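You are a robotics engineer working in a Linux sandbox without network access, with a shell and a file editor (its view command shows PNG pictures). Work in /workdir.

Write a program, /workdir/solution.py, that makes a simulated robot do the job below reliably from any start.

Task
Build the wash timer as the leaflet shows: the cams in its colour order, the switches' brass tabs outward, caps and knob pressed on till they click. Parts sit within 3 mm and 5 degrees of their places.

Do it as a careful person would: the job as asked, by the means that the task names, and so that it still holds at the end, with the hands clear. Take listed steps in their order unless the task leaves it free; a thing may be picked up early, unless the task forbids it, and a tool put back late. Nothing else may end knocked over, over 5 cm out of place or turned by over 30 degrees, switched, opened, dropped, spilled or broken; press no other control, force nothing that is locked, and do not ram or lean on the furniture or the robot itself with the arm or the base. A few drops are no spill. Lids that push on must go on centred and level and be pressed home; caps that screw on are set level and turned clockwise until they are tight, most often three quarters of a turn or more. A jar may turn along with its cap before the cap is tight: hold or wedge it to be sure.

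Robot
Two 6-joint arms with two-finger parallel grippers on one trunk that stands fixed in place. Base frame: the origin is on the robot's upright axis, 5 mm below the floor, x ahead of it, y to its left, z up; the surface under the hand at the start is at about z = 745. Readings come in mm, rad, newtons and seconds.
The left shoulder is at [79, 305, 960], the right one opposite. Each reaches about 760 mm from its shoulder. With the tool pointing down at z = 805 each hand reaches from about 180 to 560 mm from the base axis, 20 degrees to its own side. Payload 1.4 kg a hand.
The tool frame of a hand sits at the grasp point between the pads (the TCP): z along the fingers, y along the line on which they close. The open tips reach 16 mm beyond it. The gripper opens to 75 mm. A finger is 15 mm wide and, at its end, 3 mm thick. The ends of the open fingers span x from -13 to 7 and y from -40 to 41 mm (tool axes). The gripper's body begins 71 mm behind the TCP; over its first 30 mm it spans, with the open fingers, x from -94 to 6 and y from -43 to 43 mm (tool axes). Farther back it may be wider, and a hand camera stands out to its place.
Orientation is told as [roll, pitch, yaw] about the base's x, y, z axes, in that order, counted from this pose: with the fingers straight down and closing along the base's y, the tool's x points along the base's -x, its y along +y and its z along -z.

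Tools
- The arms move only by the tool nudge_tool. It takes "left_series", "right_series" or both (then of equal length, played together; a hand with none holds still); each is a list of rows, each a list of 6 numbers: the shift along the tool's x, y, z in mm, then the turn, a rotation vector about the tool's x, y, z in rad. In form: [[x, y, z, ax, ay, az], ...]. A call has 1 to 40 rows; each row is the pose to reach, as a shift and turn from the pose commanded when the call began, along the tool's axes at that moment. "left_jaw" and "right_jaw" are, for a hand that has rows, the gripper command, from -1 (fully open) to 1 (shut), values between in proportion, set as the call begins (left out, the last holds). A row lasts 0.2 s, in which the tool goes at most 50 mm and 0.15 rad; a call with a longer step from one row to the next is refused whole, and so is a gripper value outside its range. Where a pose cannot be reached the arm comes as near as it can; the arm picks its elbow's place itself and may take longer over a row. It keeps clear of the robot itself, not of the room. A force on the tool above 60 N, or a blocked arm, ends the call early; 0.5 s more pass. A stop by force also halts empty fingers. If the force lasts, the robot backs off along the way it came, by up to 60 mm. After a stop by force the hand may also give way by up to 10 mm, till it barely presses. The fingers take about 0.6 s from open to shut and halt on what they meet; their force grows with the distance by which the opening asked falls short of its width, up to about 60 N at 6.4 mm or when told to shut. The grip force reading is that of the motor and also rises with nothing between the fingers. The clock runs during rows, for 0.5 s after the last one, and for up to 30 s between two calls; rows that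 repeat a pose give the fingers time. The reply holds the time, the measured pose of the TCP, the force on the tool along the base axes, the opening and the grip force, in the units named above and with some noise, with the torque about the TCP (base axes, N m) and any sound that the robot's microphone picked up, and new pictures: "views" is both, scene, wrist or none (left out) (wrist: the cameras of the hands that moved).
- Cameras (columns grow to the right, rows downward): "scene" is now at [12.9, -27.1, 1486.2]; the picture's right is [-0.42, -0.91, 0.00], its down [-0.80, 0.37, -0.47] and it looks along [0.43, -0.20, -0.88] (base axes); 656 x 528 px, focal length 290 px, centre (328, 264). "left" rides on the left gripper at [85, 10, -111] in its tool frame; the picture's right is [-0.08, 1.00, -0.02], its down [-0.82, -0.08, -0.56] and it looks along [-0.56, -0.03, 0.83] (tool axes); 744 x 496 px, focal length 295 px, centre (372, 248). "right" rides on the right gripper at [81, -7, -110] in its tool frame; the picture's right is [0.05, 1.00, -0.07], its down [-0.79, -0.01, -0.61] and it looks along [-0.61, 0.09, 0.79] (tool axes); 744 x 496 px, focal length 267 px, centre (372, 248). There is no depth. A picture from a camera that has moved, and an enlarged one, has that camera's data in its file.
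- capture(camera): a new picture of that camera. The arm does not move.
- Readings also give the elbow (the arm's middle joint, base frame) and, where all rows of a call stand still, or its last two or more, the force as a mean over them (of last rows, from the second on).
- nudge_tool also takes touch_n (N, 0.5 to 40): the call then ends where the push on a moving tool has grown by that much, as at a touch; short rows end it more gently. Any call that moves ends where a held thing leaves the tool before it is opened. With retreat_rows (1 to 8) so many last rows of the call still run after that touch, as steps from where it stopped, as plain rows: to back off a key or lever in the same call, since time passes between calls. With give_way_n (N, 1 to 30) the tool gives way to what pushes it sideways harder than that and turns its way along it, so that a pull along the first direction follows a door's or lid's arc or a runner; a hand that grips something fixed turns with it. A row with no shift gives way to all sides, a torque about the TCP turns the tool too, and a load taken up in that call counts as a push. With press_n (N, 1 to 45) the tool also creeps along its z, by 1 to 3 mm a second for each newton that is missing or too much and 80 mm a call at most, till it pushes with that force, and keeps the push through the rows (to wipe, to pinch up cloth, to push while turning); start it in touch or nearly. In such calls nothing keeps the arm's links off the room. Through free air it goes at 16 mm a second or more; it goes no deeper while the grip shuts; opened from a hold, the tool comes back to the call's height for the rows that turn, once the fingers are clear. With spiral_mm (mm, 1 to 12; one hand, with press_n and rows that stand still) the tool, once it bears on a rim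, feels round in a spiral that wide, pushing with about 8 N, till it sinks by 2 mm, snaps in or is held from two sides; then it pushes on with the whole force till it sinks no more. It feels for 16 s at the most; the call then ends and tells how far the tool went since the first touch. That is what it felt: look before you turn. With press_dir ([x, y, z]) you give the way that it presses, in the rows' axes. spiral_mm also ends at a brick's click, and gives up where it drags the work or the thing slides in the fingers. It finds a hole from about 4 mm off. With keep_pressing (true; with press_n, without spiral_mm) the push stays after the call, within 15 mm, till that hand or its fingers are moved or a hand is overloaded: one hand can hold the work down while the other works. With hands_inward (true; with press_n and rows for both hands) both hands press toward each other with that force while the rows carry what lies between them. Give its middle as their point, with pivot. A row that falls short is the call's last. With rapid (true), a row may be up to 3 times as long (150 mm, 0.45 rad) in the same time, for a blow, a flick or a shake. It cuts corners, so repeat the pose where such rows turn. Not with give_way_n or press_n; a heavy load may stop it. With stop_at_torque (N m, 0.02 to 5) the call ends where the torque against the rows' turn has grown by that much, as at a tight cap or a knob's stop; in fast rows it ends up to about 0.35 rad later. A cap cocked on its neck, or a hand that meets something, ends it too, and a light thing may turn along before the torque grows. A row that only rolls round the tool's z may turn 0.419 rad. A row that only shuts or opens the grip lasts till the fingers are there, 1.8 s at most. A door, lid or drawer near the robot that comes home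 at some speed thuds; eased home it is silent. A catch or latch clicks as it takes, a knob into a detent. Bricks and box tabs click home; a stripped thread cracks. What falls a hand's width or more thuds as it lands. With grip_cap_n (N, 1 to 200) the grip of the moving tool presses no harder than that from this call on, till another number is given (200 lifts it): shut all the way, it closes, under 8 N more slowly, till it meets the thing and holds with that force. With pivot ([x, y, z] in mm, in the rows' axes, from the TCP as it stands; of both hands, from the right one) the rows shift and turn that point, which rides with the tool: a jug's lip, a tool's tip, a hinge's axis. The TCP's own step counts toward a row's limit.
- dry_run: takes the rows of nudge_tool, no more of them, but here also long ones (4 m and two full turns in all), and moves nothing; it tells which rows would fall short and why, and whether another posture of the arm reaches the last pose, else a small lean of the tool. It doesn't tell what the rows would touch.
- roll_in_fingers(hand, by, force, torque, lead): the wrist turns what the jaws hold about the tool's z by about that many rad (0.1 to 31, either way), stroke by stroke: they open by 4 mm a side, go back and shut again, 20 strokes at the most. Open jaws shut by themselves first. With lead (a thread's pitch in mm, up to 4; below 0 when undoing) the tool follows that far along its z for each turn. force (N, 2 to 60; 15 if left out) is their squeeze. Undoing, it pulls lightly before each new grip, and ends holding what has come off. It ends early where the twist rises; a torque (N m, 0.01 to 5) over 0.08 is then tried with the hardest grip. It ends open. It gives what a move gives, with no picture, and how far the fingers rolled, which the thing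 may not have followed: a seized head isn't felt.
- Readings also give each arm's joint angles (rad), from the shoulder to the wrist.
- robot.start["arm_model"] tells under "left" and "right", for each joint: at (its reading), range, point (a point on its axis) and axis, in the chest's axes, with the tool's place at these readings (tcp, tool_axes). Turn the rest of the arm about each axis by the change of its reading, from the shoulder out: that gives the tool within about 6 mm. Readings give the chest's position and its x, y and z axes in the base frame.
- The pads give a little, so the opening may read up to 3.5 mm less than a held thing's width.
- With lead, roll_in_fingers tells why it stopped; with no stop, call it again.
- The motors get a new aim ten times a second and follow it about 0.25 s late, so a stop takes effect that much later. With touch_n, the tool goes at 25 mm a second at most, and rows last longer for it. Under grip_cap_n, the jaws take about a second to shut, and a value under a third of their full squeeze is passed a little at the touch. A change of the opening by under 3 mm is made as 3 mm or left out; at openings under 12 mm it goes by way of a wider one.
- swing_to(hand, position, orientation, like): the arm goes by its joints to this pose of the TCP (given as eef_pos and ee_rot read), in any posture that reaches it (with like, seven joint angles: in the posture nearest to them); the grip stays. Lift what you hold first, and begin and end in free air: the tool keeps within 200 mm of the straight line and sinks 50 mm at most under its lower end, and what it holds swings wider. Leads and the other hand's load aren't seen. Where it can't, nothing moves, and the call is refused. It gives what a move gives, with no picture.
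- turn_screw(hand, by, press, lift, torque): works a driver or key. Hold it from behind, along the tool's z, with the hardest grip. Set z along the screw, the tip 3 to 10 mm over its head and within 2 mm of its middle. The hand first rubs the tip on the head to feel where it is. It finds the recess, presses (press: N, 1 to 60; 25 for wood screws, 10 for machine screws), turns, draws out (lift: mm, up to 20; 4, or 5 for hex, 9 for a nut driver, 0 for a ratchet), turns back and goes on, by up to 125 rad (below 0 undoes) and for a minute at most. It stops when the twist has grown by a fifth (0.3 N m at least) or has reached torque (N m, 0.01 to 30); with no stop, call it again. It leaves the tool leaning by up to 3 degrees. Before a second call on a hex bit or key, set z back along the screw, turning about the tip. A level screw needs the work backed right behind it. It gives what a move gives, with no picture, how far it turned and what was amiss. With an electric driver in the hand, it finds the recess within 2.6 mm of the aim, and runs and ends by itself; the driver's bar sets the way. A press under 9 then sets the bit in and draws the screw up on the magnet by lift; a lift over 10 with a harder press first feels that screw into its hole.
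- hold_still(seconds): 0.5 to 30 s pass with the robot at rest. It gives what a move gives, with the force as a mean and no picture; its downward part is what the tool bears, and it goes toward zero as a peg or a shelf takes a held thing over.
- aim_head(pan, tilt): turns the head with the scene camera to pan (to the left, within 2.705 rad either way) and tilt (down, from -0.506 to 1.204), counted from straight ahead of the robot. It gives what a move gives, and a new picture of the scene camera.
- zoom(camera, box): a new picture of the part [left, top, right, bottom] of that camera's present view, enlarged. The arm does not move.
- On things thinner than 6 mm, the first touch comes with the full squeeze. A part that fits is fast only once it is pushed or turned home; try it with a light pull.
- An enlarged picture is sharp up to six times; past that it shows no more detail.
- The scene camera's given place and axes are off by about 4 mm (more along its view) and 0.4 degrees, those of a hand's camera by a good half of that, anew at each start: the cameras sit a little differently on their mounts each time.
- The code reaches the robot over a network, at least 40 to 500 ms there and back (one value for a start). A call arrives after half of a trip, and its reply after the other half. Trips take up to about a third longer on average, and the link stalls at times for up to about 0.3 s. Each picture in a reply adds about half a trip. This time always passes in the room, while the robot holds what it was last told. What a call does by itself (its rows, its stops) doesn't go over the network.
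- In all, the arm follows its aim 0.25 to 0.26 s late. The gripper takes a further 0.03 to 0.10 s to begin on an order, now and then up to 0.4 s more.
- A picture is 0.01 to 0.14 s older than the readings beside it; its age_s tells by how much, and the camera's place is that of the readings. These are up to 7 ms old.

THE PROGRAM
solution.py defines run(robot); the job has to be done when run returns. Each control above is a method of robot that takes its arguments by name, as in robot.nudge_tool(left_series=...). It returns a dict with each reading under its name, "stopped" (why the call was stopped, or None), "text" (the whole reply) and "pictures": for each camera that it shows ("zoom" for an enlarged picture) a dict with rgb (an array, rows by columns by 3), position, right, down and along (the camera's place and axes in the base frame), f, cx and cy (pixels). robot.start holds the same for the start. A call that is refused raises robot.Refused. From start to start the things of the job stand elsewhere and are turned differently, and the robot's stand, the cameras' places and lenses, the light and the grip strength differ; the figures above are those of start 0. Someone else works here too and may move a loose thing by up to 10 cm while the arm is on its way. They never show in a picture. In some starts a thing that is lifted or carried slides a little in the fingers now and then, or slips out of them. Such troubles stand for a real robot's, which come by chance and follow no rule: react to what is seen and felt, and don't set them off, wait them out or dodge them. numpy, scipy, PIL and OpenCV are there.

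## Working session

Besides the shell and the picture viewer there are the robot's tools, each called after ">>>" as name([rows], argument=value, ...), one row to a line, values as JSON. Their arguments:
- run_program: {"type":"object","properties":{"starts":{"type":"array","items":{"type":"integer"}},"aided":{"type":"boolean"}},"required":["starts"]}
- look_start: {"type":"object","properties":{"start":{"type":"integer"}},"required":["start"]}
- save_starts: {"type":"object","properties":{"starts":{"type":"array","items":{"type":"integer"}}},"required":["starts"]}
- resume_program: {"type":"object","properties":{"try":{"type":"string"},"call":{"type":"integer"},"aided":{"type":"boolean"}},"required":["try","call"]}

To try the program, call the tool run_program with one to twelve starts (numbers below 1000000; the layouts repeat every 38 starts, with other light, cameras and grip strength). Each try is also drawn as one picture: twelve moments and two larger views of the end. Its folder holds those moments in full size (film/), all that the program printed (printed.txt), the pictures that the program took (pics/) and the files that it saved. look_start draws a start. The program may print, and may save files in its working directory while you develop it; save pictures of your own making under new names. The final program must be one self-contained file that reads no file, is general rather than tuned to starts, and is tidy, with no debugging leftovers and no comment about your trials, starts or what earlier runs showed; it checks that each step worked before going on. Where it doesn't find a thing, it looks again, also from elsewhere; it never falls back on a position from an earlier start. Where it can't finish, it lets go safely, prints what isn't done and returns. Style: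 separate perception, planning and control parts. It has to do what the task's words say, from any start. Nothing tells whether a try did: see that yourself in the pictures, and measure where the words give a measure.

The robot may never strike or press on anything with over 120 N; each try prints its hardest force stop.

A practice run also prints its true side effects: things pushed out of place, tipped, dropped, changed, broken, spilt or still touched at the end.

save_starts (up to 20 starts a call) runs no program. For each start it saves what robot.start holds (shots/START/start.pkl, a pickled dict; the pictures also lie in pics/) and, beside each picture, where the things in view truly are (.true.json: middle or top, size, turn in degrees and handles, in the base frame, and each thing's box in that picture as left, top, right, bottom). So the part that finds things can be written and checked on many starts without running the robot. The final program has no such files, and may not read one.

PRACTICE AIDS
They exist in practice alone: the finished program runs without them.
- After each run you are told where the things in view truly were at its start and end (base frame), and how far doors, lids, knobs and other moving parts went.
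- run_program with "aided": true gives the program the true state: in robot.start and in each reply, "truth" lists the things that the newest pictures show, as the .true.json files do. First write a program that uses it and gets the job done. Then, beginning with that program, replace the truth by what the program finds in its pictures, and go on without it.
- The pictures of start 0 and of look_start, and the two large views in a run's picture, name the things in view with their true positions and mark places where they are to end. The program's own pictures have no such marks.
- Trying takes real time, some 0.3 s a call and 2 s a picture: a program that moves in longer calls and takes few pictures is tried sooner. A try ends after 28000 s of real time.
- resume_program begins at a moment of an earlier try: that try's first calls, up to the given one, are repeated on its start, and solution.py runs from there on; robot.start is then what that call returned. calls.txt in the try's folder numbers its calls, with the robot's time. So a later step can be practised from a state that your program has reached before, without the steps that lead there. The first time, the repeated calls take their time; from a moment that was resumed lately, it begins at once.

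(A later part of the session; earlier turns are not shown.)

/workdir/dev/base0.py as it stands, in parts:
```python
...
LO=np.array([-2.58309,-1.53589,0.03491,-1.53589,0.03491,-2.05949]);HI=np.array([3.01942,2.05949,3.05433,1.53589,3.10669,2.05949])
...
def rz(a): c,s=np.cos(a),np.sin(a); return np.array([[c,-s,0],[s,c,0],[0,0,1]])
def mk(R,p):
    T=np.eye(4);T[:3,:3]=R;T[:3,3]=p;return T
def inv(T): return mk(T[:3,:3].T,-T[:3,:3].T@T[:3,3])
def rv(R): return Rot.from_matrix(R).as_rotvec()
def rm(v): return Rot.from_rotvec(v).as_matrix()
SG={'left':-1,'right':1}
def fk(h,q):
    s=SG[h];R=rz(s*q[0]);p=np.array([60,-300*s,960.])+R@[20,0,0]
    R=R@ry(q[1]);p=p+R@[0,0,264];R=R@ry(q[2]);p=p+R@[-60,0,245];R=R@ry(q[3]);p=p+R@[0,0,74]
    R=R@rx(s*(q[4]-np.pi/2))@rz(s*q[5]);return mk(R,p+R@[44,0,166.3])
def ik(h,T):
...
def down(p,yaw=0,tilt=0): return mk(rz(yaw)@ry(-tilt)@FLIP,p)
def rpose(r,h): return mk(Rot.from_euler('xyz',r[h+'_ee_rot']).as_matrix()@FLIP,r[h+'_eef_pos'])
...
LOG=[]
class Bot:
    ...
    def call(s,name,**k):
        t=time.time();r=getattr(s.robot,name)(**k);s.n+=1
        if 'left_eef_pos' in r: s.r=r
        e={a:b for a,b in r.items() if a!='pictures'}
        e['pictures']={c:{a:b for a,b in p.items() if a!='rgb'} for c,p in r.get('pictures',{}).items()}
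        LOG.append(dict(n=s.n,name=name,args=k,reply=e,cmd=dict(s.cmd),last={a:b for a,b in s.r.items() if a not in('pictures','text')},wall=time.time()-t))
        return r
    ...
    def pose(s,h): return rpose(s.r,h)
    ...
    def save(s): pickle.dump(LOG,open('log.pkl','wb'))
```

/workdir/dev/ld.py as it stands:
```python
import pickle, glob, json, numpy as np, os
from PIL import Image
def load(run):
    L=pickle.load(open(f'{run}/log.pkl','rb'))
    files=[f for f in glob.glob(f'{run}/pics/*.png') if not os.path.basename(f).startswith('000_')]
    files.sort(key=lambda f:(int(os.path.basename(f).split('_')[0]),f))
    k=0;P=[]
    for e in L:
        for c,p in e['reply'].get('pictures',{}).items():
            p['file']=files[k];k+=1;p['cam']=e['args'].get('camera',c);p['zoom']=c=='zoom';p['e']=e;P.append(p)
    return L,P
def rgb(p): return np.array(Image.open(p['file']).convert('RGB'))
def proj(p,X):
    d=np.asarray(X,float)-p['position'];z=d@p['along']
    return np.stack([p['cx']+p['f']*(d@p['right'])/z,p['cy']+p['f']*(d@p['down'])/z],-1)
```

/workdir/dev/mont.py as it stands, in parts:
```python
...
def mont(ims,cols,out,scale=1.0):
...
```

View /workdir/tmp/m.png

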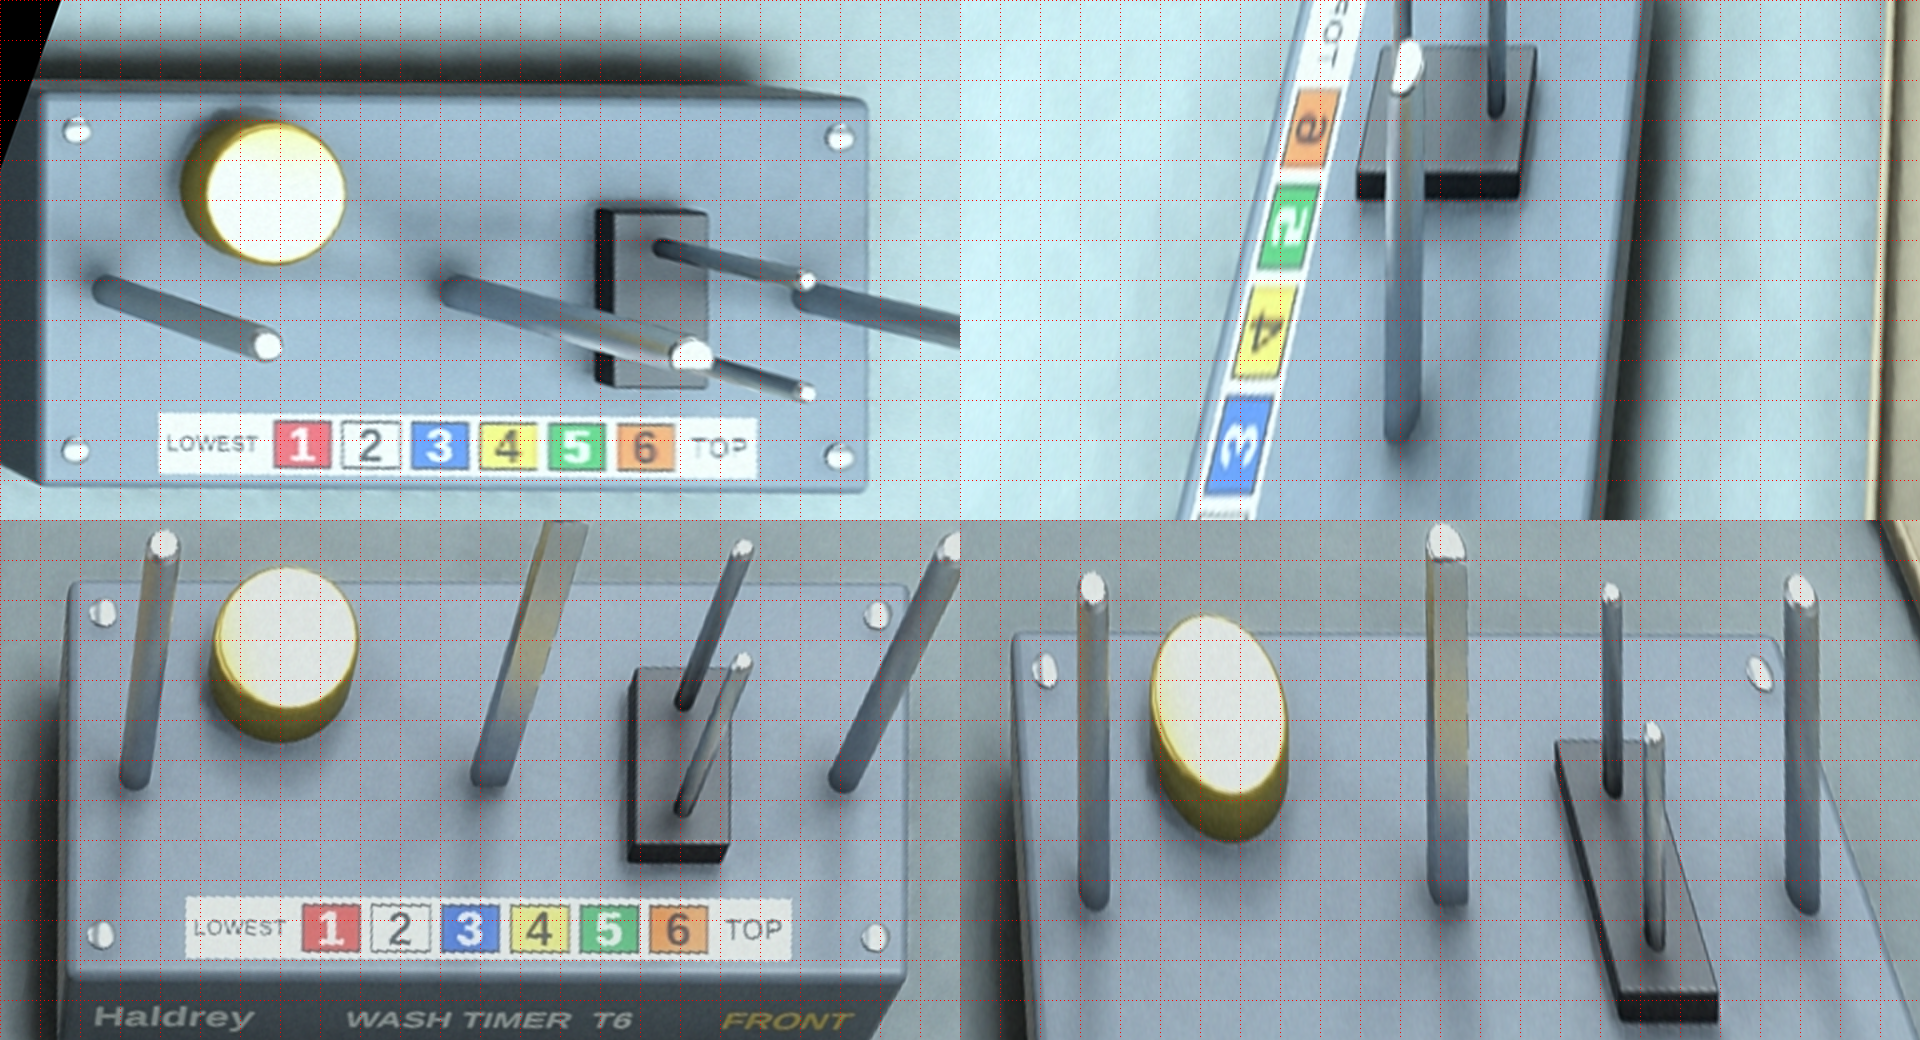

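```bash
cd /workdir && cat > dev/vis0.py <<'EOF'
import cv2
def apply(T,X): return np.asarray(X,float)@T[:3,:3].T+T[:3,3]
def unit(v): return v/np.maximum(np.linalg.norm(v,axis=-1,keepdims=True),1e-12)
class View:
    def __init__(s,p,T=None):
        s.rgb=np.asarray(p['rgb']);s.f=float(p['f']);s.c=np.array([p['cx'],p['cy']])-.5
        if T is None:
            U,_,V=np.linalg.svd(np.stack([p['right'],p['down'],p['along']],1));T=mk(U@V,p['position'])
        s.T=T;s.img=cv2.GaussianBlur(s.rgb.astype(np.float32),(0,0),.7);s.size=np.array(s.rgb.shape[1::-1]);s._o={}
    @property
    def eye(s): return s.T[:3,3]
    def project(s,X):
        Y=(np.asarray(X,float)-s.eye)@s.T[:3,:3];return s.c+s.f*Y[...,:2]/np.maximum(Y[...,2:],1.)
    def inside(s,u,m=2): return ((u>=m)&(u<=s.size-1-m)).all(-1)
    def sample(s,u,img=None):
        img=s.img if img is None else img
        v=u.reshape(-1,u.shape[-2] if u.ndim>2 else 1,2).astype(np.float32)
        return cv2.remap(img,v,None,cv2.INTER_LINEAR,borderMode=cv2.BORDER_REPLICATE).reshape(*u.shape[:-1],-1)
    def orient(s,blur):
        if blur not in s._o:
            gx=cv2.Sobel(s.img,-1,1,0)/8;gy=cv2.Sobel(s.img,-1,0,1)/8
            xx,yy,xy=(gx*gx).sum(2),(gy*gy).sum(2),(gx*gy).sum(2)
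            s._o[blur]=cv2.GaussianBlur(np.dstack([xx-yy,2*xy])/(xx+yy+60)[...,None],(0,0),blur)
        return s._o[blur]
def circle(x,y,r,n=48):
    a=np.arange(n)*2*np.pi/n;return np.stack([x+r*np.cos(a),y+r*np.sin(a)],1)
def rect(x0,y0,x1,y1): return np.array([[x0,y0],[x1,y0],[x1,y1],[x0,y1]],float)
def dee(r,flat,n=48):
    c=circle(0,0,r,n);c[:,1]=np.maximum(c[:,1],-flat);return c
def resample(poly,n):
    Q=np.vstack([poly,poly[:1]]);d=np.diff(Q,axis=0);L=np.r_[0,np.cumsum(np.linalg.norm(d,axis=1))]
    t=(np.arange(n)+.5)*L[-1]/n;i=np.searchsorted(L,t)-1;u=unit(d)[i]
    return Q[i]+u*(t-L[i])[:,None],u
def lift(P,z): return np.c_[P,np.full(len(P),float(z))]
class Prism:
    def __init__(s,name,outline,z0,z1,n,nz=0,top=1.,bottom=1.,side=1.,solid=True):
        s.name=name;s.outline=outline;s.z0=z0;s.z1=z1;s.nz=nz;s.w=(top,bottom,side);s.solid=solid and z1>z0
        s.P,s.U=resample(outline,n)
        a=np.arange(12)*np.pi/6;N=np.stack([np.cos(a),np.sin(a)],1)
        s.planes=np.vstack([np.c_[N,np.zeros(12),(outline@N.T).max(0)+.7],[0,0,1,z1-.2],[0,0,-1,-z0-.2]])
    def edges(s,eye):
        out=[]
        if s.w[0]: out.append((lift(s.P,s.z1),lift(s.U,0),s.w[0],np.ones(len(s.P),bool),'t'))
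        if s.z1>s.z0:
            fr=lambda P,U:(eye[0]-P[:,0])*U[:,1]-(eye[1]-P[:,1])*U[:,0]
            if s.w[1]: out.append((lift(s.P,s.z0),lift(s.U,0),s.w[1],fr(s.P,s.U)>.15*(eye[2]-s.z0),'b'))
            if s.w[2] and s.nz:
                d=s.outline-eye[:2];m=d.mean(0);a=np.arctan2(m[0]*d[:,1]-m[1]*d[:,0],d@m)
                z=s.z0+(np.arange(s.nz)+.5)/s.nz*(s.z1-s.z0)
                for i in (a.argmin(),a.argmax()):
                    out.append((np.c_[np.tile(s.outline[i],(s.nz,1)),z],np.tile([0,0,1. if i==a.argmin() else -1.],(s.nz,1)),s.w[2],np.full(s.nz,np.linalg.norm(m)>.15*(eye[2]-s.z0)),'s'))
        return out
def hidden(P,eye,planes):
    a=planes[:,3]-P@planes[:,:3].T;b=(eye-P)@planes[:,:3].T
    t=a/np.where(np.abs(b)<1e-9,1e-9,b)
    return np.maximum(np.where(b<0,t,0).max(1),0)<np.where(b>=0,t,1).min(1)
def model_edges(model,eye,keep=None):
    E=[(k,e) for k,p in enumerate(model) for e in p.edges(eye)]
    P=np.vstack([e[0] for k,e in E]);U=np.vstack([e[1] for k,e in E]);W=np.concatenate([np.full(len(e[0]),e[2]) for k,e in E])
    own=np.concatenate([np.full(len(e[0]),k) for k,e in E]);kind=np.concatenate([np.full(len(e[0]),e[4]) for k,e in E])
    if keep is None:
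        keep=np.concatenate([e[3] for k,e in E])
        for k,p in enumerate(model):
            if p.solid: keep&=~hidden(P,eye,p.planes)|(own==k)
    return P,U,W,own,kind,keep
def normals(v,X,D):
    u=v.project(X);t=unit(v.project(X+D*.1)-u);return u,np.stack([t[:,1],-t[:,0]],1),t
def find_edges(v,u,n,t,reach,k=3):
    step=.5 if reach<8 else 1.
    d=np.arange(-reach-1,reach+1.01,step)
    pr=sum(v.sample(u[:,None]+n[:,None]*d[None,:,None]+t[:,None]*a) for a in (-1,0,1))/3
    j=2 if step==.5 else 1
    g=np.linalg.norm(pr[:,j:]-pr[:,:-j],axis=2);d=(d[j:]+d[:-j])/2
    a,b,c=g[:,:-2],g[:,1:-1],g[:,2:]
    peak=np.where((b>=a)&(b>c),b,0);off=d[1:-1]+step*.5*(a-c)/np.minimum(a-2*b+c,-1e-6)
    i=np.argsort(-peak,axis=1)[:,:k]
    return np.take_along_axis(off,i,1),np.take_along_axis(peak,i,1)
def twist(x,pivot):
    R=rm(x[3:]);return mk(R,pivot-R@pivot+x[:3])
def fit(v,model,T0,sig,pivot,reaches=(10,6,3,2,2),blockers=(),full=False):
    x=np.zeros(6);T=T0;prior=np.diag(1/np.array(sig,float)**2)
    for reach in reaches:
        P,U,W,own,kind,keep=model_edges(model,apply(inv(T),v.eye))
        X=apply(T,P);keep&=v.inside(v.project(X),3)
        for B in blockers: keep&=~hidden(X,v.eye,B)
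        P,U,W,X=P[keep],U[keep],W[keep],X[keep]
        if len(P)<10: return T,0.
        u,n,t=normals(v,X,U@T[:3,:3].T);off,g=find_edges(v,u,n,t,reach)
        good=(g>3)*g/(g+10)*(g/(g[:,:1]+1e-6))**.5
        for s_ in (reach/2,reach/3,reach/4):
            X=apply(T,P);r=off-((v.project(X)-u)*n).sum(1)[:,None]
            w=good/(1+(r/s_)**2)**2;i=w.argmax(1)[:,None];r=np.take_along_axis(r,i,1)[:,0];w=np.take_along_axis(w,i,1)[:,0]*W
            Y=(X-v.eye)@v.T[:3,:3];Jc=np.c_[n,-(n*Y[:,:2]).sum(1)/Y[:,2]]*(v.f/Y[:,2:]);Jw=Jc@v.T[:3,:3].T
            J=np.c_[Jw,np.cross(X-pivot-x[:3],Jw)];w_=w/(2*s_)**2
            H=J.T@(J*w_[:,None])+prior;dx=np.linalg.solve(H,J.T@(w_*r)-prior@x)
            x=np.r_[x[:3]+dx[:3],rv(rm(dx[3:])@rm(x[3:]))];T=twist(x,pivot)@T0
    hit=(np.abs(r)<1)&(w>0);score=(hit*W).sum()/W.sum()
    if full: return T,score,dict(keep=keep,u=u,n=n,m=u+n*np.take_along_axis(off,i,1),w=w,r=r,own=own[keep],kind=kind[keep],hit=hit,cov=np.linalg.inv(H))
    return T,score
def slide(v,model,T,reach,pivot,turns=(0,),blockers=(),blur=2.,top=1):
    res=[];O=v.orient(blur);st=blur
    g=np.arange(-reach,reach+.1,st);S=np.stack(np.meshgrid(g,g),-1).reshape(-1,2)
    for a in turns:
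        Ta=twist(np.array([0,0,0,0,0,a]),pivot)@T
        P,U,W,own,kind,keep=model_edges(model,apply(inv(Ta),v.eye));X=apply(Ta,P);keep&=v.inside(v.project(X),3)
        for B in blockers: keep&=~hidden(X,v.eye,B)
        u,n,t=normals(v,X[keep],U[keep]@Ta[:3,:3].T)
        d=np.stack([n[:,0]**2-n[:,1]**2,2*n[:,0]*n[:,1]],1)
        sc=(v.sample(u[None]+S[:,None],O)*d).sum(2).mean(1);i=sc.argmax()
        z=(pivot-v.eye)@v.T[:3,2];Tb=Ta.copy();Tb[:3,3]+=v.T[:3,:2]@S[i]*z/v.f;res.append((sc[i],Tb))
    res.sort(key=lambda r:-r[0]);return [r[1] for r in res[:top]]
def draw(v,info,scale=2):
    I=cv2.resize(v.rgb,None,fx=scale,fy=scale,interpolation=cv2.INTER_CUBIC)
    for u,h in zip(info['u'],info['hit']):
        cv2.circle(I,tuple(int(round(a)) for a in ((u+.5)*scale-.5)*16),12,(0,255,0) if h else (255,0,0),-1,cv2.LINE_AA,4)
    return I
GP=dict(H=36,bx=104.4,by=49.4,px=88,pr=4,ph=116,sr=5,sf=3,sh=124,qx=47,qy=14,qr=2.5,qh=96,kx0=35,kx1=59,ky=22,kh=44,dx=-50,dy=25,dr=18,dh=47,cx=96,cy=40,cr=3.5,ch=37,lx=75,ly0=-47,ly1=-32,lz=36.2,q0=-39,qp=17.1,qw=7.1,qy0=-45.3,qy1=-33.5)
def gearbox(g=GP):
    globals().update({'_'+k:v for k,v in g.items()})
    m=[Prism('box',rect(-_bx,-_by,_bx,_by),0,_H-.6,160,4,top=.3,bottom=.1,side=.1),
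       Prism('shaft',dee(_sr,_sf),_H,_sh-1,12,24,top=.3,bottom=.2),
       Prism('plinth',rect(_kx0,-_ky,_kx1,_ky),_H,_kh,60,2,bottom=.5),Prism('disc',circle(_dx,_dy,_dr),_H,_dh,50,2,top=.5,bottom=.5),
       Prism('label',rect(-_lx,_ly0,_lx,_ly1),_lz,_lz,110)]
    for s in (-1,1):
        m+=[Prism('post',circle(s*_px,0,_pr),_H,_ph-1,10,22,top=.3,bottom=.2),Prism('pin',circle(_qx,s*_qy,_qr),_kh,_qh-1,8,14,top=.3,bottom=0)]
        m+=[Prism('screw',circle(s*_cx,t*_cy,_cr),_ch,_ch,12) for t in (-1,1)]
    m+=[Prism('sq',rect(_q0+i*_qp-_qw,_qy0,_q0+i*_qp+_qw,_qy1),_lz,_lz,16,top=.5) for i in (0,2,3,4,5)]
    return m
from scipy.spatial import ConvexHull
def hull(P):
    e=np.unique(np.round(ConvexHull(P).equations,6),axis=0);return np.c_[e[:,:3],-e[:,3]]
def hand_blockers(T,w):
    B=[]
    for s in (-1,1):
        pts=[[x,s*(w/2+y),z] for z,xs,ys in ((18,(-5,5),(-1.5,4)),(-15,(-22,9),(-1.5,10))) for x in xs for y in ys];B.append(hull(apply(T,pts)))
        pts=[[x,s*(w/2+y),z] for z,xs,ys in ((-15,(-22,9),(-1.5,10)),(-70,(-75,-10),(-1.5,42))) for x in xs for y in ys];B.append(hull(apply(T,pts)))
    B.append(hull(apply(T,[[x,y,z] for x in(-95,8) for y in(-80,80) for z in(-66,-200)])))
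    return B
EOF
cat > dev/g1.py <<'EOF'
import sys; sys.path.insert(0,'dev')
from ld import *; from base0 import *; from mont import mont
exec(open('dev/vis0.py').read())
L,P=load('runs/003_start0');G=mk(rz(np.radians(47)),[458,-226,745]);M=gearbox();ims=[]
for p in P:
    if p['cam']!='right': continue
    p['rgb']=rgb(p);v=View(p);Tr=rpose(p['e']['last'],'right');B=hand_blockers(Tr,75)
    pv=apply(G,[0,0,40]);t=time.time()
    res=[fit(v,M,T,[20]*3+[.1]*3,pv,blockers=B,full=True,reaches=(12,10,8,6,4,3,2,2)) for T in slide(v,M,G,30*v.f/267,pv,(-.06,0,.06),B,top=3,blur=2*v.f/267)]
    T,sc,info=max(res,key=lambda r:r[1]);Tt=G@inv(T)@Tr
    print(p['e']['n'],[round(r[1],2) for r in res],'dp',Tt[:3,3]-Tr[:3,3],'dr',np.degrees(rv(Tt[:3,:3]@Tr[:3,:3].T)),'dq',np.degrees(ik('right',Tt)-ik('right',Tr)),'q',ik('right',Tr),round(time.time()-t,2))
    ims.append(draw(v,info)[:700,300:1260])
mont([ims[i] for i in (1,2,4,7)],2,'tmp/m.png')
EOF
python3 dev/g1.py
```

```text
5 [np.float64(0.75), np.float64(0.75), np.float64(0.75)] dp [ 2.15 -2.26 -0.65] dr [0.05 1.29 2.28] dq [-0.22  2.   -2.87  2.17 -0.27 -2.5 ] q [0.17 0.62 1.2  1.3  1.56 0.16] 0.26
6 [np.float64(0.7), np.float64(0.7), np.float64(0.43)] dp [ 2.27 -1.92  4.93] dr [-0.21  2.31  1.97] dq [-0.17  3.28 -6.05  5.11 -0.17 -2.14] q [0.17 0.62 1.2  1.3  1.56 0.16] 0.2
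72 [np.float64(0.76), np.float64(0.75), np.float64(0.75)] dp [ 4.99 -0.76  1.76] dr [-1.03  2.17  2.04] dq [ 0.12  3.95 -6.61  5.02  0.52 -1.91] q [ 0.24  0.67  1.15  1.31  1.56 -0.54] 0.24
74 [np.float64(0.72), np.float64(0.72), np.float64(0.71)] dp [ 2.91 -0.27 -3.47] dr [-0.04  0.4   1.87] dq [-0.1   0.86 -0.57  0.12 -0.01 -1.97] q [ 0.28  0.6   1.33  1.23  1.56 -1.3 ] 0.22
76 [np.float64(0.78), np.float64(0.78), np.float64(0.48)] dp [-2.47 -0.54 -2.92] dr [0.19 1.42 2.65] dq [ 0.05  1.38 -1.38  1.41 -0.23 -2.61] q [0.1  0.68 1.21 1.28 1.56 0.88] 0.23
78 [np.float64(0.7), np.float64(0.7), np.float64(0.68)] dp [-3.47  1.77 -3.13] dr [0.44 1.78 2.25] dq [ 0.07  1.48 -1.42  1.71 -0.49 -2.2 ] q [0.08 0.53 1.44 1.2  1.56 1.65] 0.22
80 [np.float64(0.8), np.float64(0.8), np.float64(0.8)] dp [ 2.74 -3.44  2.5 ] dr [0.29 2.9  1.63] dq [-0.67  3.27 -4.95  4.53 -0.68 -2.34] q [0.19 0.51 1.47 1.19 1.56 0.21] 0.22
82 [np.float64(0.81), np.float64(0.8), np.float64(0.81)] dp [-1.07 -3.59 -0.94] dr [-1.31  2.54  1.47] dq [-0.43  1.84 -2.28  3.05 -0.25 -1.94] q [0.35 0.1  2.18 0.51 1.69 0.31] 0.24
85 [np.float64(0.76), np.float64(0.76), np.float64(0.76)] dp [ 3.99 -1.41  3.7 ] dr [-0.02  2.71  1.83] dq [ 0.02  3.36 -5.28  4.6   0.04 -1.81] q [-0.    0.43  1.56  1.14  1.59  0.01] 0.19
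87 [np.float64(0.78), np.float64(0.78), np.float64(0.73)] dp [ 2.07 -3.7  -3.57] dr [-0.79  0.96  2.45] dq [-0.14  3.07 -4.83  2.9   0.41 -2.59] q [0.31 0.97 0.65 1.49 1.58 0.3 ] 0.21
```

View /workdir/tmp/m.png

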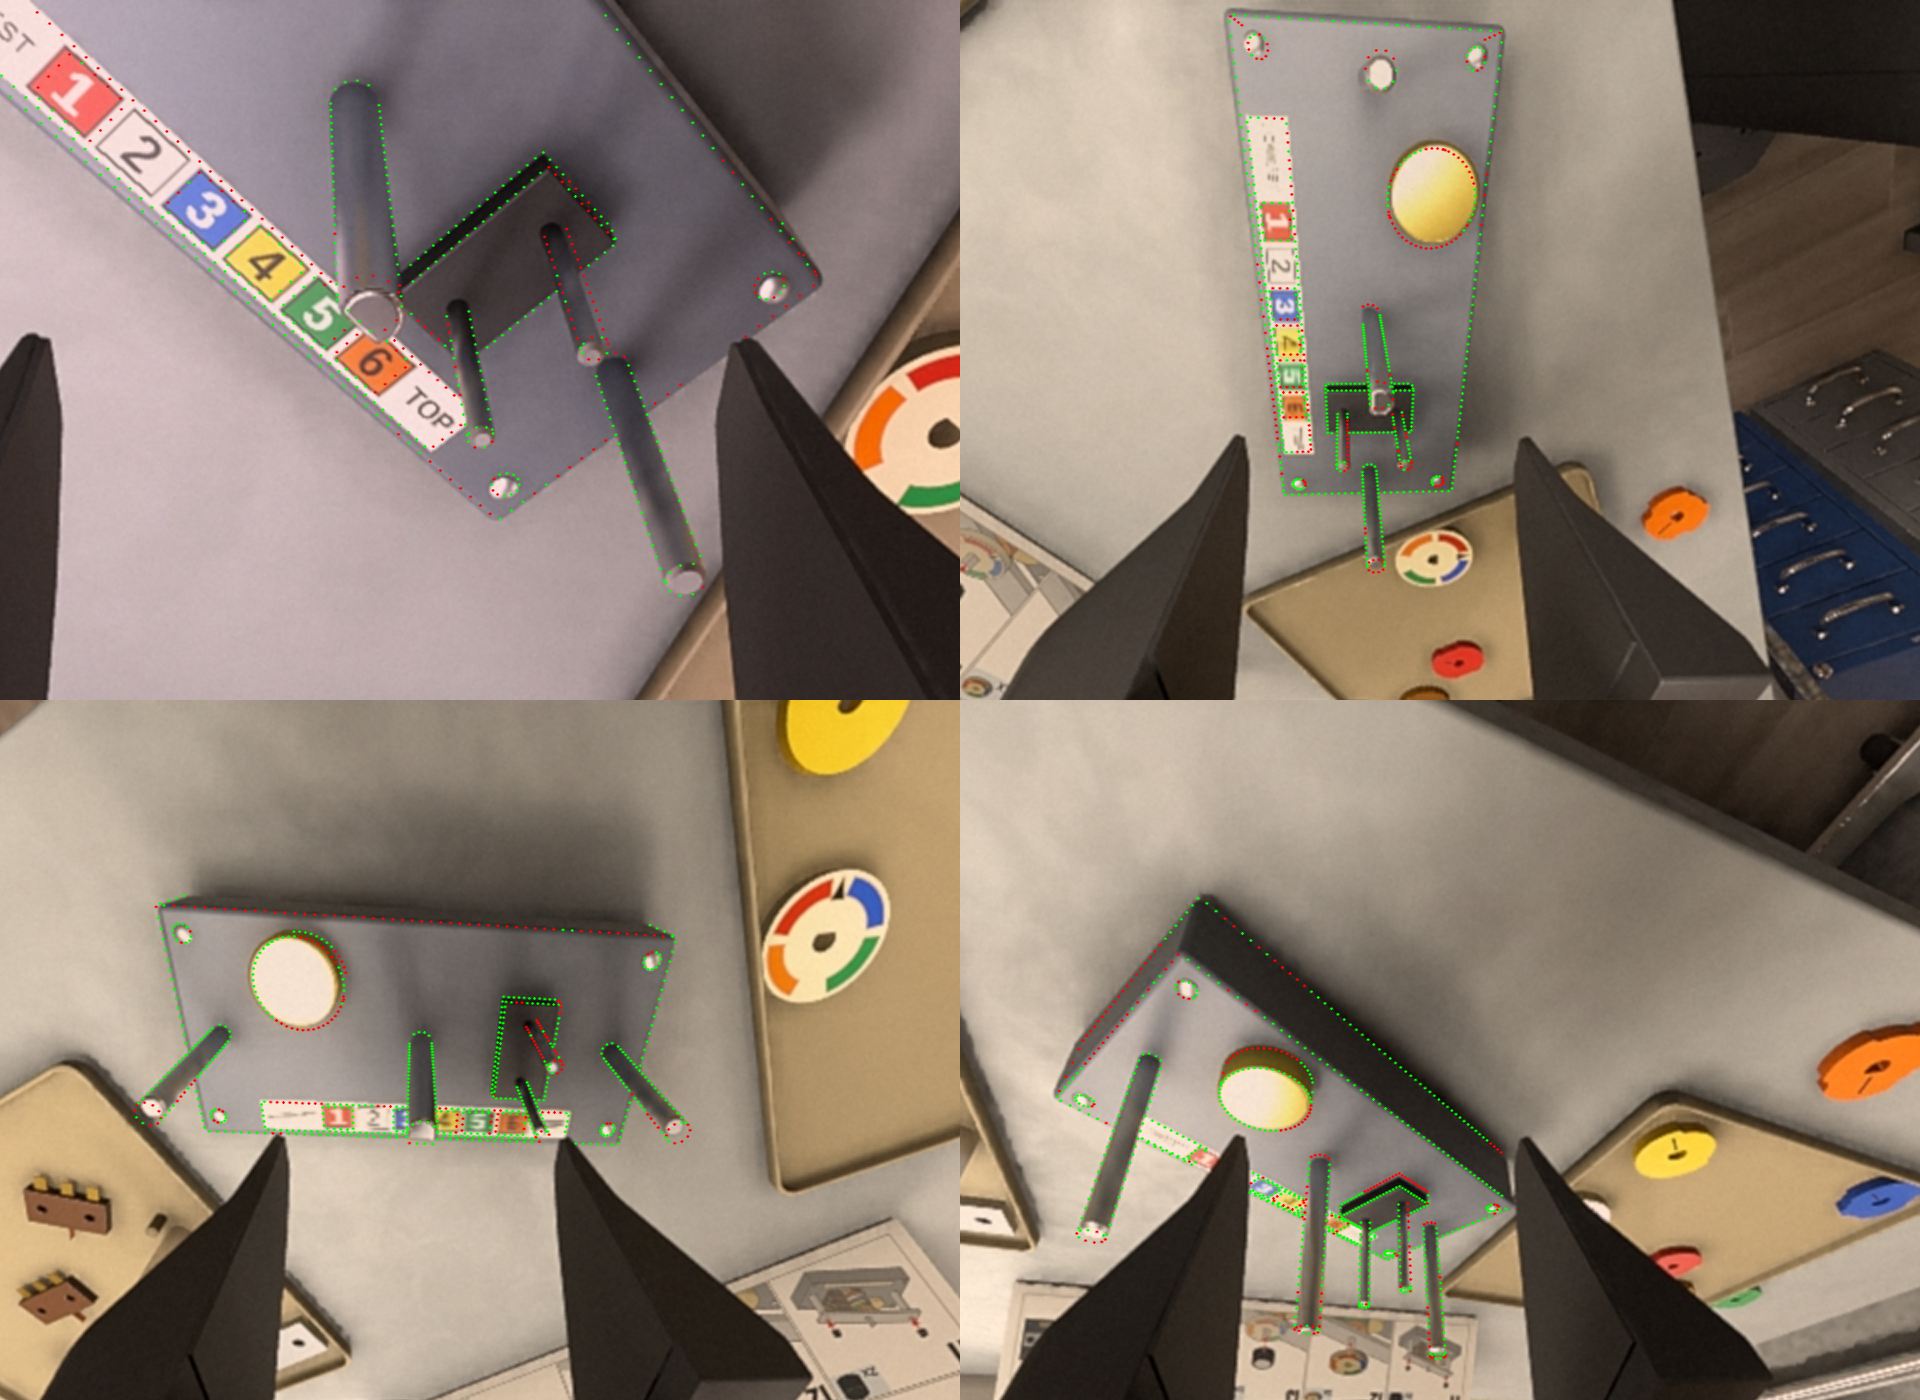

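```bash
cd /workdir && python3 - <<'EOF'
import sys; sys.path.insert(0,'dev')
from ld import *
S=set()
for s in (2,4):
  L,P=load(f'runs/004_start{s}')
  for p in P:
    tr=p['e']['reply'].get('truth');print(p['file'],None if tr is None else len(tr), list(p['e']['reply'].keys())[:6])
    for t in tr or []: S.add((t['name'],tuple(t['size'])))
import glob,json
for f in glob.glob('shots/*/pics/*.true.json'):
    for t in json.load(open(f))['things']: S.add((t['name'],tuple(t['size'])))
for s in sorted(S): print(s)
EOF
```

```text
runs/004_start2/pics/003_scene.png 16 ['stopped', 'text', 'taken', 'truth', 'pictures']
runs/004_start2/pics/004_zoom.png 16 ['stopped', 'text', '6.78 times; it has an f, cx and cy of its own', 'truth', 'pictures']
runs/004_start2/pics/005_zoom.png 16 ['stopped', 'text', '4.64 times; it has an f, cx and cy of its own', 'truth', 'pictures']
runs/004_start2/pics/006_zoom.png 16 ['stopped', 'text', '5.58 times; it has an f, cx and cy of its own', 'truth', 'pictures']
runs/004_start2/pics/007_zoom.png 16 ['stopped', 'text', '4.24 times; it has an f, cx and cy of its own', 'truth', 'pictures']
runs/004_start4/pics/003_scene.png 16 ['stopped', 'text', 'taken', 'truth', 'pictures']
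runs/004_start4/pics/004_zoom.png 16 ['stopped', 'text', '6.68 times; it has an f, cx and cy of its own', 'truth', 'pictures']
runs/004_start4/pics/005_zoom.png 16 ['stopped', 'text', '4.78 times; it has an f, cx and cy of its own', 'truth', 'pictures']
runs/004_start4/pics/006_zoom.png 16 ['stopped', 'text', '4.95 times; it has an f, cx and cy of its own', 'truth', 'pictures']
runs/004_start4/pics/007_zoom.png 16 ['stopped', 'text', '4.16 times; it has an f, cx and cy of its own', 'truth', 'pictures']
('blue cam', (44.0, 44.0, 8.0))
('bridge plate', (204.0, 34.0, 8.0))
('green cam', (44.0, 44.0, 8.0))
('orange cam', (44.0, 44.0, 8.0))
('pillar', (16.0, 16.0, 58.0))
('ratchet wheel', (50.0, 50.0, 8.0))
('red cam', (44.0, 44.0, 8.0))
('switch block', (32.0, 44.0, 8.0))
('timer gearbox', (210.0, 100.0, 124.0))
('white cam', (44.0, 44.0, 8.0))
('yellow cam', (44.0, 44.0, 8.0))
```

```bash
cd /workdir && cat >> dev/base0.py <<'EOF'
def proj(p,X):
    d=np.asarray(X,float)-p['position'];z=d@p['along']
    return np.stack([p['cx']+p['f']*(d@p['right'])/z,p['cy']+p['f']*(d@p['down'])/z],-1)
def jline(b,goal,hold=1,**k):
    q0={h:ik(h,b.cmd[h]) for h in goal}
    N=max(1,max(int(np.ceil(np.abs(goal[h]-q0[h]).sum()/.14)) for h in goal))
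    while True:
        Ts={h:[fk(h,q0[h]+(goal[h]-q0[h])*i/N) for i in range(N+1)] for h in goal}
        if all(np.linalg.norm(A[:3,3]-B[:3,3])<48 for h in goal for A,B in zip(Ts[h],Ts[h][1:])): break
        N+=1
    Ts={h:Ts[h][1:]+Ts[h][-1:]*hold for h in goal}
    for i in range(0,N+hold,40):
        rows={}
        for h in goal:
            C=inv(b.cmd[h]);rr=[]
            for T in Ts[h][i:i+40]:
                D=C@T;rr.append([float(x) for x in (*D[:3,3],*rv(D[:3,:3]))])
            rows[h+'_series']=rr;b.cmd[h]=T
        r=b.call('nudge_tool',**rows,**k)
        if r['stopped']: print('STOP',r['stopped'])
    return r
def camT(p):
    U,_,V=np.linalg.svd(np.stack([p['right'],p['down'],p['along']],1));return mk(U@V,p['position'])
def hand_zoom(b,h,X,z):
    p=b.robot.start['pictures'][h];M=inv(rpose(b.robot.start,h))@camT(p)
    Y=(inv(b.pose(h)@M)@np.r_[X,1])[:3];c=np.array([372,248])+p['f']*Y[:2]/Y[2];s=np.array([372,248])/z
    c=np.clip(c,s,[744,496]-s)
    return b.call('zoom',camera=h,box=[float(v) for v in (*(c-s),*(c+s))])
def zoom_at(b,p,X,half):
    c=proj(p,X);s=half*p['f']/((np.array(X)-p['position'])@p['along'])
    return b.call('zoom',camera='scene',box=[float(v) for v in (c[0]-s,c[1]-s*.805,c[0]+s,c[1]+s*.805)])
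def park(h): return ik(h,down([50,-560*SG[h],1000],-1.6*SG[h]))
EOF
cat > dev/e3.py <<'EOF'
def run(robot):
    b=Bot(robot);rng=np.random.default_rng(0)
    try:
        jline(b,{h:park(h) for h in SG})
        r=b.call('capture',camera='scene');p=r['pictures']['scene'];tr=r['truth']
        g=[t for t in tr if 'gear' in t['name']][0];gc=np.array(g['centre']);z0=g['foot_top_z'][0]
        zoom_at(b,p,gc,150)
        for h in SG:
            hp=robot.start['pictures'][h];M=inv(rpose(robot.start,h))@camT(hp)
            def pix(T,X):
                Y=(inv(T@M)@np.r_[X,1])[:3];return np.array([372,248])+hp['f']*Y[:2]/Y[2]
            def good(q): return q is not None and (q>LO+.08).all() and (q<HI-.08).all() and q[2]>.5
            n=0
            while n<14:
                T=down([*(gc[:2]+rng.uniform(-90,90,2)),z0+rng.uniform(170,220)],rng.uniform(-3,3),rng.choice([0,0,0,.2,.35]))
                u=pix(T,gc)
                if not good(ik(h,T)) or not(200<u[0]<540 and 70<u[1]<230): continue
                if n==0: jline(b,{h:ik(h,down([330,-200*SG[h],z0+230],.3*SG[h]))})
                jline(b,{h:ik(h,T)},hold=2);b.call('capture',camera=h);n+=1
                if n%3==0: hand_zoom(b,h,gc,2)
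                if n%7==0: hand_zoom(b,h,gc+[0,0,62],6)
            jline(b,{h:ik(h,down([350,-250*SG[h],z0+200],0))})
            for w in (50,25,0,75):
                b.rows(h,[b.cmd[h]]*4,jaw=1-2*w/75)
                if w<75: b.call('capture',camera=h)
                if w in (0,75): hand_zoom(b,h,b.pose(h)[:3,3],3);zoom_at(b,p,b.pose(h)[:3,3]+[0,0,40],110)
            pts=[np.array(t['centre']) for t in tr if (('cam' in t['name'] or 'ratch' in t['name']) if h=='left' else 'pil' in t['name'])]
            if h=='right': pts+=[np.array(t['centre']) for t in tr if 'swi' in t['name']][:2]
            if abs(gc[0]-379)<2: pts+=EXTRA[h]
            for X in pts:
                best=None
                for i in range(3000):
                    T=down([*(X[:2]+rng.uniform(-200,200,2)),z0+(70 if h=='left' else 110)],rng.uniform(-3,3),0)
                    u=pix(T,X)
                    if np.linalg.norm(T[:2,3]-gc[:2])<190 or not good(ik(h,T)) or not(120<u[0]<620 and 62<u[1]<180): continue
                    c=np.linalg.norm((T@M)[:2,3]-X[:2])
                    if best is None or c<best[0]: best=c,T
                if best is None: continue
                jline(b,{h:ik(h,best[1])});hand_zoom(b,h,X,4);LOG[-1]['at']=X
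            jline(b,{h:ik(h,down([350,-350*SG[h],z0+200],0))})
            jline(b,{h:park(h)})
    finally: b.save()
EOF
python3 - <<'EOF' >> dev/e3.py
import sys; sys.path.insert(0,'dev')
from ld import *
L,P=load('runs/004_start2')
def bp(p,u,v,z):
    d=p['along']+p['right']*(u-p['cx'])/p['f']+p['down']*(v-p['cy'])/p['f'];return 'np.array(%s)'%np.round(p['position']+d*(z-p['position'][2])/d[2]).tolist()
print("EXTRA={'left':[%s],'right':[%s,%s,%s,%s]}"%(bp(P[2],499,208,749),bp(P[3],314,100,763),bp(P[3],387,258,755),bp(P[3],293,43,749),bp(P[3],165,59,749)))
EOF
cat dev/base0.py dev/e3.py > solution.py; tail -1 solution.py
```

```text
EXTRA={'left':[np.array([456.0, 99.0, 749.0])],'right':[np.array([516.0, -405.0, 763.0]),np.array([398.0, -410.0, 755.0]),np.array([574.0, -416.0, 749.0]),np.array([579.0, -328.0, 749.0])]}
```

>>> run_program(starts=[2,10,9], aided=true)

```text
start 2: the program ran to its end; ended at 276 s after 135 calls; force stops 0; side effects: none; picture: runs/005_start2/film.png
truly, at the start (base frame, mm): timer gearbox middle [379.0, -160.0, 799.0], turned -13.0 degrees; ratchet wheel middle [383.0, 107.0, 745.0], turned -29.0 degrees; red cam middle [287.0, 140.0, 741.0], turned -72.0 degrees; switch block middle [288.0, -478.0, 741.0], turned 20.0 degrees; white cam middle [556.0, 151.0, 745.0], turned 166.0 degrees; switch block middle [294.0, -343.0, 741.0], turned 58.0 degrees; blue cam middle [502.0, 330.0, 741.0], turned 36.0 degrees; switch block middle [462.0, -340.0, 745.0], turned -81.0 degrees; yellow cam middle [368.0, 241.0, 745.0], turned -51.0 degrees; switch block middle [396.0, -367.0, 745.0], turned 4.0 degrees; green cam middle [577.0, 251.0, 745.0], turned 153.0 degrees; switch block middle [447.0, -393.0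, 745.0], turned 106.0 degrees; orange cam middle [408.0, 332.0, 741.0], turned 101.0 degrees; switch block middle [424.0, -470.0, 745.0], turned -160.0 degrees; pillar middle [502.0, -317.0, 770.0], turned 50.0 degrees; pillar middle [420.0, -303.0, 770.0], turned 80.0 degrees
truly, at the end (base frame, mm): timer gearbox middle [379.0, -160.0, 799.0], turned -13.0 degrees; ratchet wheel middle [383.0, 107.0, 745.0], turned -29.0 degrees; red cam middle [287.0, 140.0, 741.0], turned -72.0 degrees; switch block middle [288.0, -478.0, 741.0], turned 20.0 degrees; white cam middle [556.0, 151.0, 745.0], turned 166.0 degrees; switch block middle [294.0, -343.0, 741.0], turned 58.0 degrees; blue cam middle [502.0, 330.0, 741.0], turned 36.0 degrees; switch block middle [462.0, -340.0, 745.0], turned -81.0 degrees; yellow cam middle [368.0, 241.0, 745.0], turned -51.0 degrees; switch block middle [396.0, -367.0, 745.0], turned 4.0 degrees; green cam middle [577.0, 251.0, 745.0], turned 153.0 degrees; switch block middle [447.0, -393.0, 745.0], turned 106.0 degrees; orange cam middle [408.0, 332.0, 741.0], turned 101.0 degrees; switch block middle [424.0, -470.0, 745.0], turned -160.0 degrees; pillar middle [502.0, -317.0, 770.0], turned 50.0 degrees; pillar middle [420.0, -303.0, 770.0], turned 80.0 degrees

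start 10: the program ran to its end; ended at 272 s after 125 calls; force stops 0; side effects: none; picture: runs/005_start10/film.png
truly, at the start (base frame, mm): timer gearbox middle [454.0, -30.0, 798.0], turned 44.0 degrees; ratchet wheel middle [440.0, 326.0, 744.0], turned 139.0 degrees; red cam middle [574.0, 260.0, 744.0], turned 51.0 degrees; switch block middle [441.0, -315.0, 740.0], turned 98.0 degrees; white cam middle [439.0, 392.0, 740.0], turned 48.0 degrees; switch block middle [539.0, -304.0, 744.0], turned -168.0 degrees; blue cam middle [505.0, 237.0, 744.0], turned -171.0 degrees; switch block middle [574.0, -429.0, 744.0], turned -30.0 degrees; yellow cam middle [500.0, 163.0, 744.0], turned -4.0 degrees; switch block middle [589.0, -294.0, 744.0], turned -79.0 degrees; green cam middle [270.0, 299.0, 740.0], turned -138.0 degrees; switch block middle [607.0, -354.0, 744.0], turned 120.0 degrees; orange cam middle [320.0, 171.0, 740.0], turned 17.0 degrees; switch block middle [458.0, -379.0, 740.0], turned -169.0 degrees; pillar middle [608.0, -214.0, 769.0], turned 7.0 degrees; pillar middle [565.0, -259.0, 769.0], turned 171.0 degrees
truly, at the end (base frame, mm): timer gearbox middle [454.0, -30.0, 798.0], turned 44.0 degrees; ratchet wheel middle [440.0, 326.0, 744.0], turned 139.0 degrees; red cam middle [574.0, 260.0, 744.0], turned 51.0 degrees; switch block middle [441.0, -315.0, 740.0], turned 98.0 degrees; white cam middle [439.0, 392.0, 740.0], turned 48.0 degrees; switch block middle [539.0, -304.0, 744.0], turned -168.0 degrees; blue cam middle [505.0, 237.0, 744.0], turned -171.0 degrees; switch block middle [574.0, -429.0, 744.0], turned -30.0 degrees; yellow cam middle [500.0, 163.0, 744.0], turned -4.0 degrees;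 switch block middle [589.0, -294.0, 744.0], turned -79.0 degrees; green cam middle [270.0, 299.0, 740.0], turned -138.0 degrees; switch block middle [607.0, -354.0, 744.0], turned 120.0 degrees; orange cam middle [320.0, 171.0, 740.0], turned 17.0 degrees; switch block middle [458.0, -379.0, 740.0], turned -169.0 degrees; pillar middle [608.0, -214.0, 769.0], turned 7.0 degrees; pillar middle [565.0, -259.0, 769.0], turned 171.0 degrees

start 9: the program ran to its end; ended at 226 s after 124 calls; force stops 0; side effects: none; picture: runs/005_start9/film.png
truly, at the start (base frame, mm): timer gearbox middle [426.0, -125.0, 807.0], turned 165.0 degrees; ratchet wheel middle [470.0, 215.0, 753.0], turned 16.0 degrees; red cam middle [495.0, 323.0, 749.0], turned -12.0 degrees; switch block middle [361.0, -376.0, 749.0], turned 63.0 degrees; white cam middle [312.0, 293.0, 749.0], turned 74.0 degrees; switch block middle [452.0, -384.0, 753.0], turned -174.0 degrees; blue cam middle [525.0, 153.0, 753.0], turned -160.0 degrees; switch block middle [365.0, -446.0, 749.0], turned 105.0 degrees; yellow cam middle [446.0, 146.0, 753.0], turned -26.0 degrees; switch block middle [542.0, -378.0, 753.0], turned -158.0 degrees; green cam middle [302.0, 132.0, 749.0], turned -33.0 degrees; switch block middle [543.0, -436.0, 753.0], turned 179.0 degrees; orange cam middle [394.0, 38.0, 753.0], turned -54.0 degrees; switch block middle [548.0, -497.0, 753.0], turned -133.0 degrees; pillar middle [548.0, -293.0, 778.0], turned -11.0 degrees; pillar middle [517.0, -311.0, 778.0], turned 26.0 degrees
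truly, at the end (base frame, mm): timer gearbox middle [426.0, -125.0, 807.0], turned 165.0 degrees; ratchet wheel middle [470.0, 215.0, 753.0], turned 16.0 degrees; red cam middle [495.0, 323.0, 749.0], turned -12.0 degrees; switch block middle [361.0, -376.0, 749.0], turned 63.0 degrees; white cam middle [312.0, 293.0, 749.0], turned 74.0 degrees; switch block middle [452.0, -384.0, 753.0], turned -174.0 degrees; blue cam middle [525.0, 153.0, 753.0], turned -160.0 degrees; switch block middle [365.0, -446.0, 749.0], turned 105.0 degrees; yellow cam middle [367.0, 187.0, 753.0], turned -25.0 degrees; switch block middle [542.0, -378.0, 753.0], turned -158.0 degrees; green cam middle [302.0, 132.0, 749.0], turned -33.0 degrees; switch block middle [543.0, -436.0, 753.0], turned 179.0 degrees; orange cam middle [394.0, 38.0, 753.0], turned -54.0 degrees; switch block middle [548.0, -497.0, 753.0], turned -133.0 degrees; pillar middle [548.0, -293.0, 778.0], turned -11.0 degrees; pillar middle [517.0, -311.0, 778.0], turned 26.0 degrees
```

```bash
cd /workdir && cat > dev/g2.py <<'EOF'
import sys; sys.path.insert(0,'dev')
from ld import *; from base0 import *; from mont import mont
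exec(open('dev/vis0.py').read())
D=[];M=gearbox()
for s in (2,9,10):
    L,P=load(f'runs/005_start{s}');g=[t for t in P[0]['e']['reply']['truth'] if 'gear' in t['name']][0]
    G=mk(rz(np.radians(g['yaw'])),[*g['centre'][:2],g['foot_top_z'][0]])
    for k,p in enumerate(P):
        h=p['cam']
        if h=='scene' or 'at' in p['e'] or p['f']>700 or p['e']['last'][h+'_gripper_width']<70: continue
        p['rgb']=rgb(p);v=View(p);Tr=rpose(p['e']['last'],h);B=hand_blockers(Tr,75);pv=apply(G,[0,0,40])
        res=[fit(v,M,T,[20]*3+[.1]*3,pv,blockers=B,reaches=(12,10,8,6,4,3,2,2)) for T in slide(v,M,G,30*v.f/267,pv,(-.06,0,.06),B,top=3,blur=2*v.f/267)]
        T,sc=max(res,key=lambda r:r[1]);v._o={}
        if sc>.5: D.append(dict(v=v,T=T,G=G,B=B,pv=pv,Tr=Tr,h=h,s=s,p=p))
        else: print('bad',p['file'],sc)
print(len(D));g=dict(GP);free=[k for k in g if k not in('H','px')]
for it in range(8):
    M=gearbox(g);Ms=[gearbox({**g,k:g[k]+.01}) for k in free];A=np.eye(len(free))*.1;b=np.zeros(len(free));S=[]
    for d in D:
        v=d['v'];T,sc,I=fit(v,M,d['T'],[20]*3+[.1]*3,d['pv'],blockers=d['B'],reaches=(4,4) if it<4 else (2,2),full=True);d['T']=T;d['I']=I;S.append(sc)
        eye=apply(inv(T),v.eye)
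        def res(M,T): return ((v.project(apply(T,model_edges(M,eye,I['keep'])[0][I['keep']]))-I['m'])*I['n']).sum(1)
        r=res(M,T);Jg=np.stack([(res(m,T)-r)/.01 for m in Ms],1);Jg[np.abs(Jg)>30]=0
        Jp=np.stack([(res(M,twist(e*1e-4,d['pv'])@T)-r)/1e-4 for e in np.eye(6)],1);w=np.sqrt(I['w'])[:,None]
        Jg*=w;Jp*=w;r=r*w[:,0];Q=np.linalg.qr(Jp)[0];Jg-=Q@(Q.T@Jg);A+=Jg.T@Jg;b-=Jg.T@r
    dx=np.linalg.solve(A,b)
    for k,x in zip(free,dx): g[k]+=x*1.4
    print(it,np.mean(S),np.min(S))
print({k:round(float(x),2) for k,x in g.items()})
pickle.dump([dict(s=d['s'],h=d['h'],Tr=d['Tr'],Tt=d['G']@inv(d['T'])@d['Tr'],zoom=d['p']['zoom'],cmd=d['p']['e']['cmd'][d['h']],n=d['p']['e']['n'],T=d['T'],G=d['G']) for d in D],open('tmp/poses.pkl','wb'))
mont([draw(D[i]['v'],D[i]['I'])[:700,300:1260] for i in (3,30,44,80)],2,'tmp/m.png',.8)
EOF
time python3 dev/g2.py
```

```text
bad runs/005_start10/pics/031_left.png 0.4553009317552254
bad runs/005_start10/pics/032_zoom.png 0.3322233606557377
106
0 0.7427097238499 0.5039145907473309
1 0.8294203287049928 0.5562067128396377
2 0.8802485954157382 0.5620634067705533
3 0.8978539796011044 0.6125611745513866
4 0.8996062794779285 0.6257904866648336
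5 0.90016271958613 0.6216216216216216
6 0.9008798171418386 0.6271748135874068
7 0.9011101556904639 0.6269273127753303
{'H': 36.0, 'bx': 103.56, 'by': 48.95, 'px': 88.0, 'pr': 3.89, 'ph': 113.23, 'sr': 4.9, 'sf': 2.95, 'sh': 122.13, 'qx': 45.99, 'qy': 12.99, 'qr': 2.37, 'qh': 94.58, 'kx0': 34.18, 'kx1': 57.67, 'ky': 21.69, 'kh': 43.44, 'dx': -51.54, 'dy': 25.88, 'dr': 16.98, 'dh': 47.03, 'cx': 95.62, 'cy': 39.87, 'cr': 2.58, 'ch': 35.99, 'lx': 75.2, 'ly0': -45.77, 'ly1': -30.21, 'lz': 35.94, 'q0': -39.05, 'qp': 17.28, 'qw': 7.33, 'qy0': -44.01, 'qy1': -31.99}
real	1m9.272s
user	1m8.864s
sys	0m1.167s
```

```bash
cd /workdir && python3 - <<'EOF'
import sys; sys.path.insert(0,'dev')
from ld import *; from mont import mont
ims=[];f=[]
for s in (2,9,10):
    L,P=load(f'runs/005_start{s}')
    ims+=[p['file'] for p in P if p['cam']!='scene' and p['f']>1500]
    if s==2:
        f=[p['file'] for p in P if 'at' in p['e']]
        k=[i for i,p in enumerate(P) if p['e']['last']['right_gripper_width']<70]
        mont([P[i]['file'] for i in k[1:]+[k[-1]+1,k[-1]+2]],3,'tmp/m2.png',.8)
mont(ims[:12],4,'tmp/m1.png',.6);mont(f,4,'tmp/m3.png',.65)
EOF
```

```text
(no output)
```

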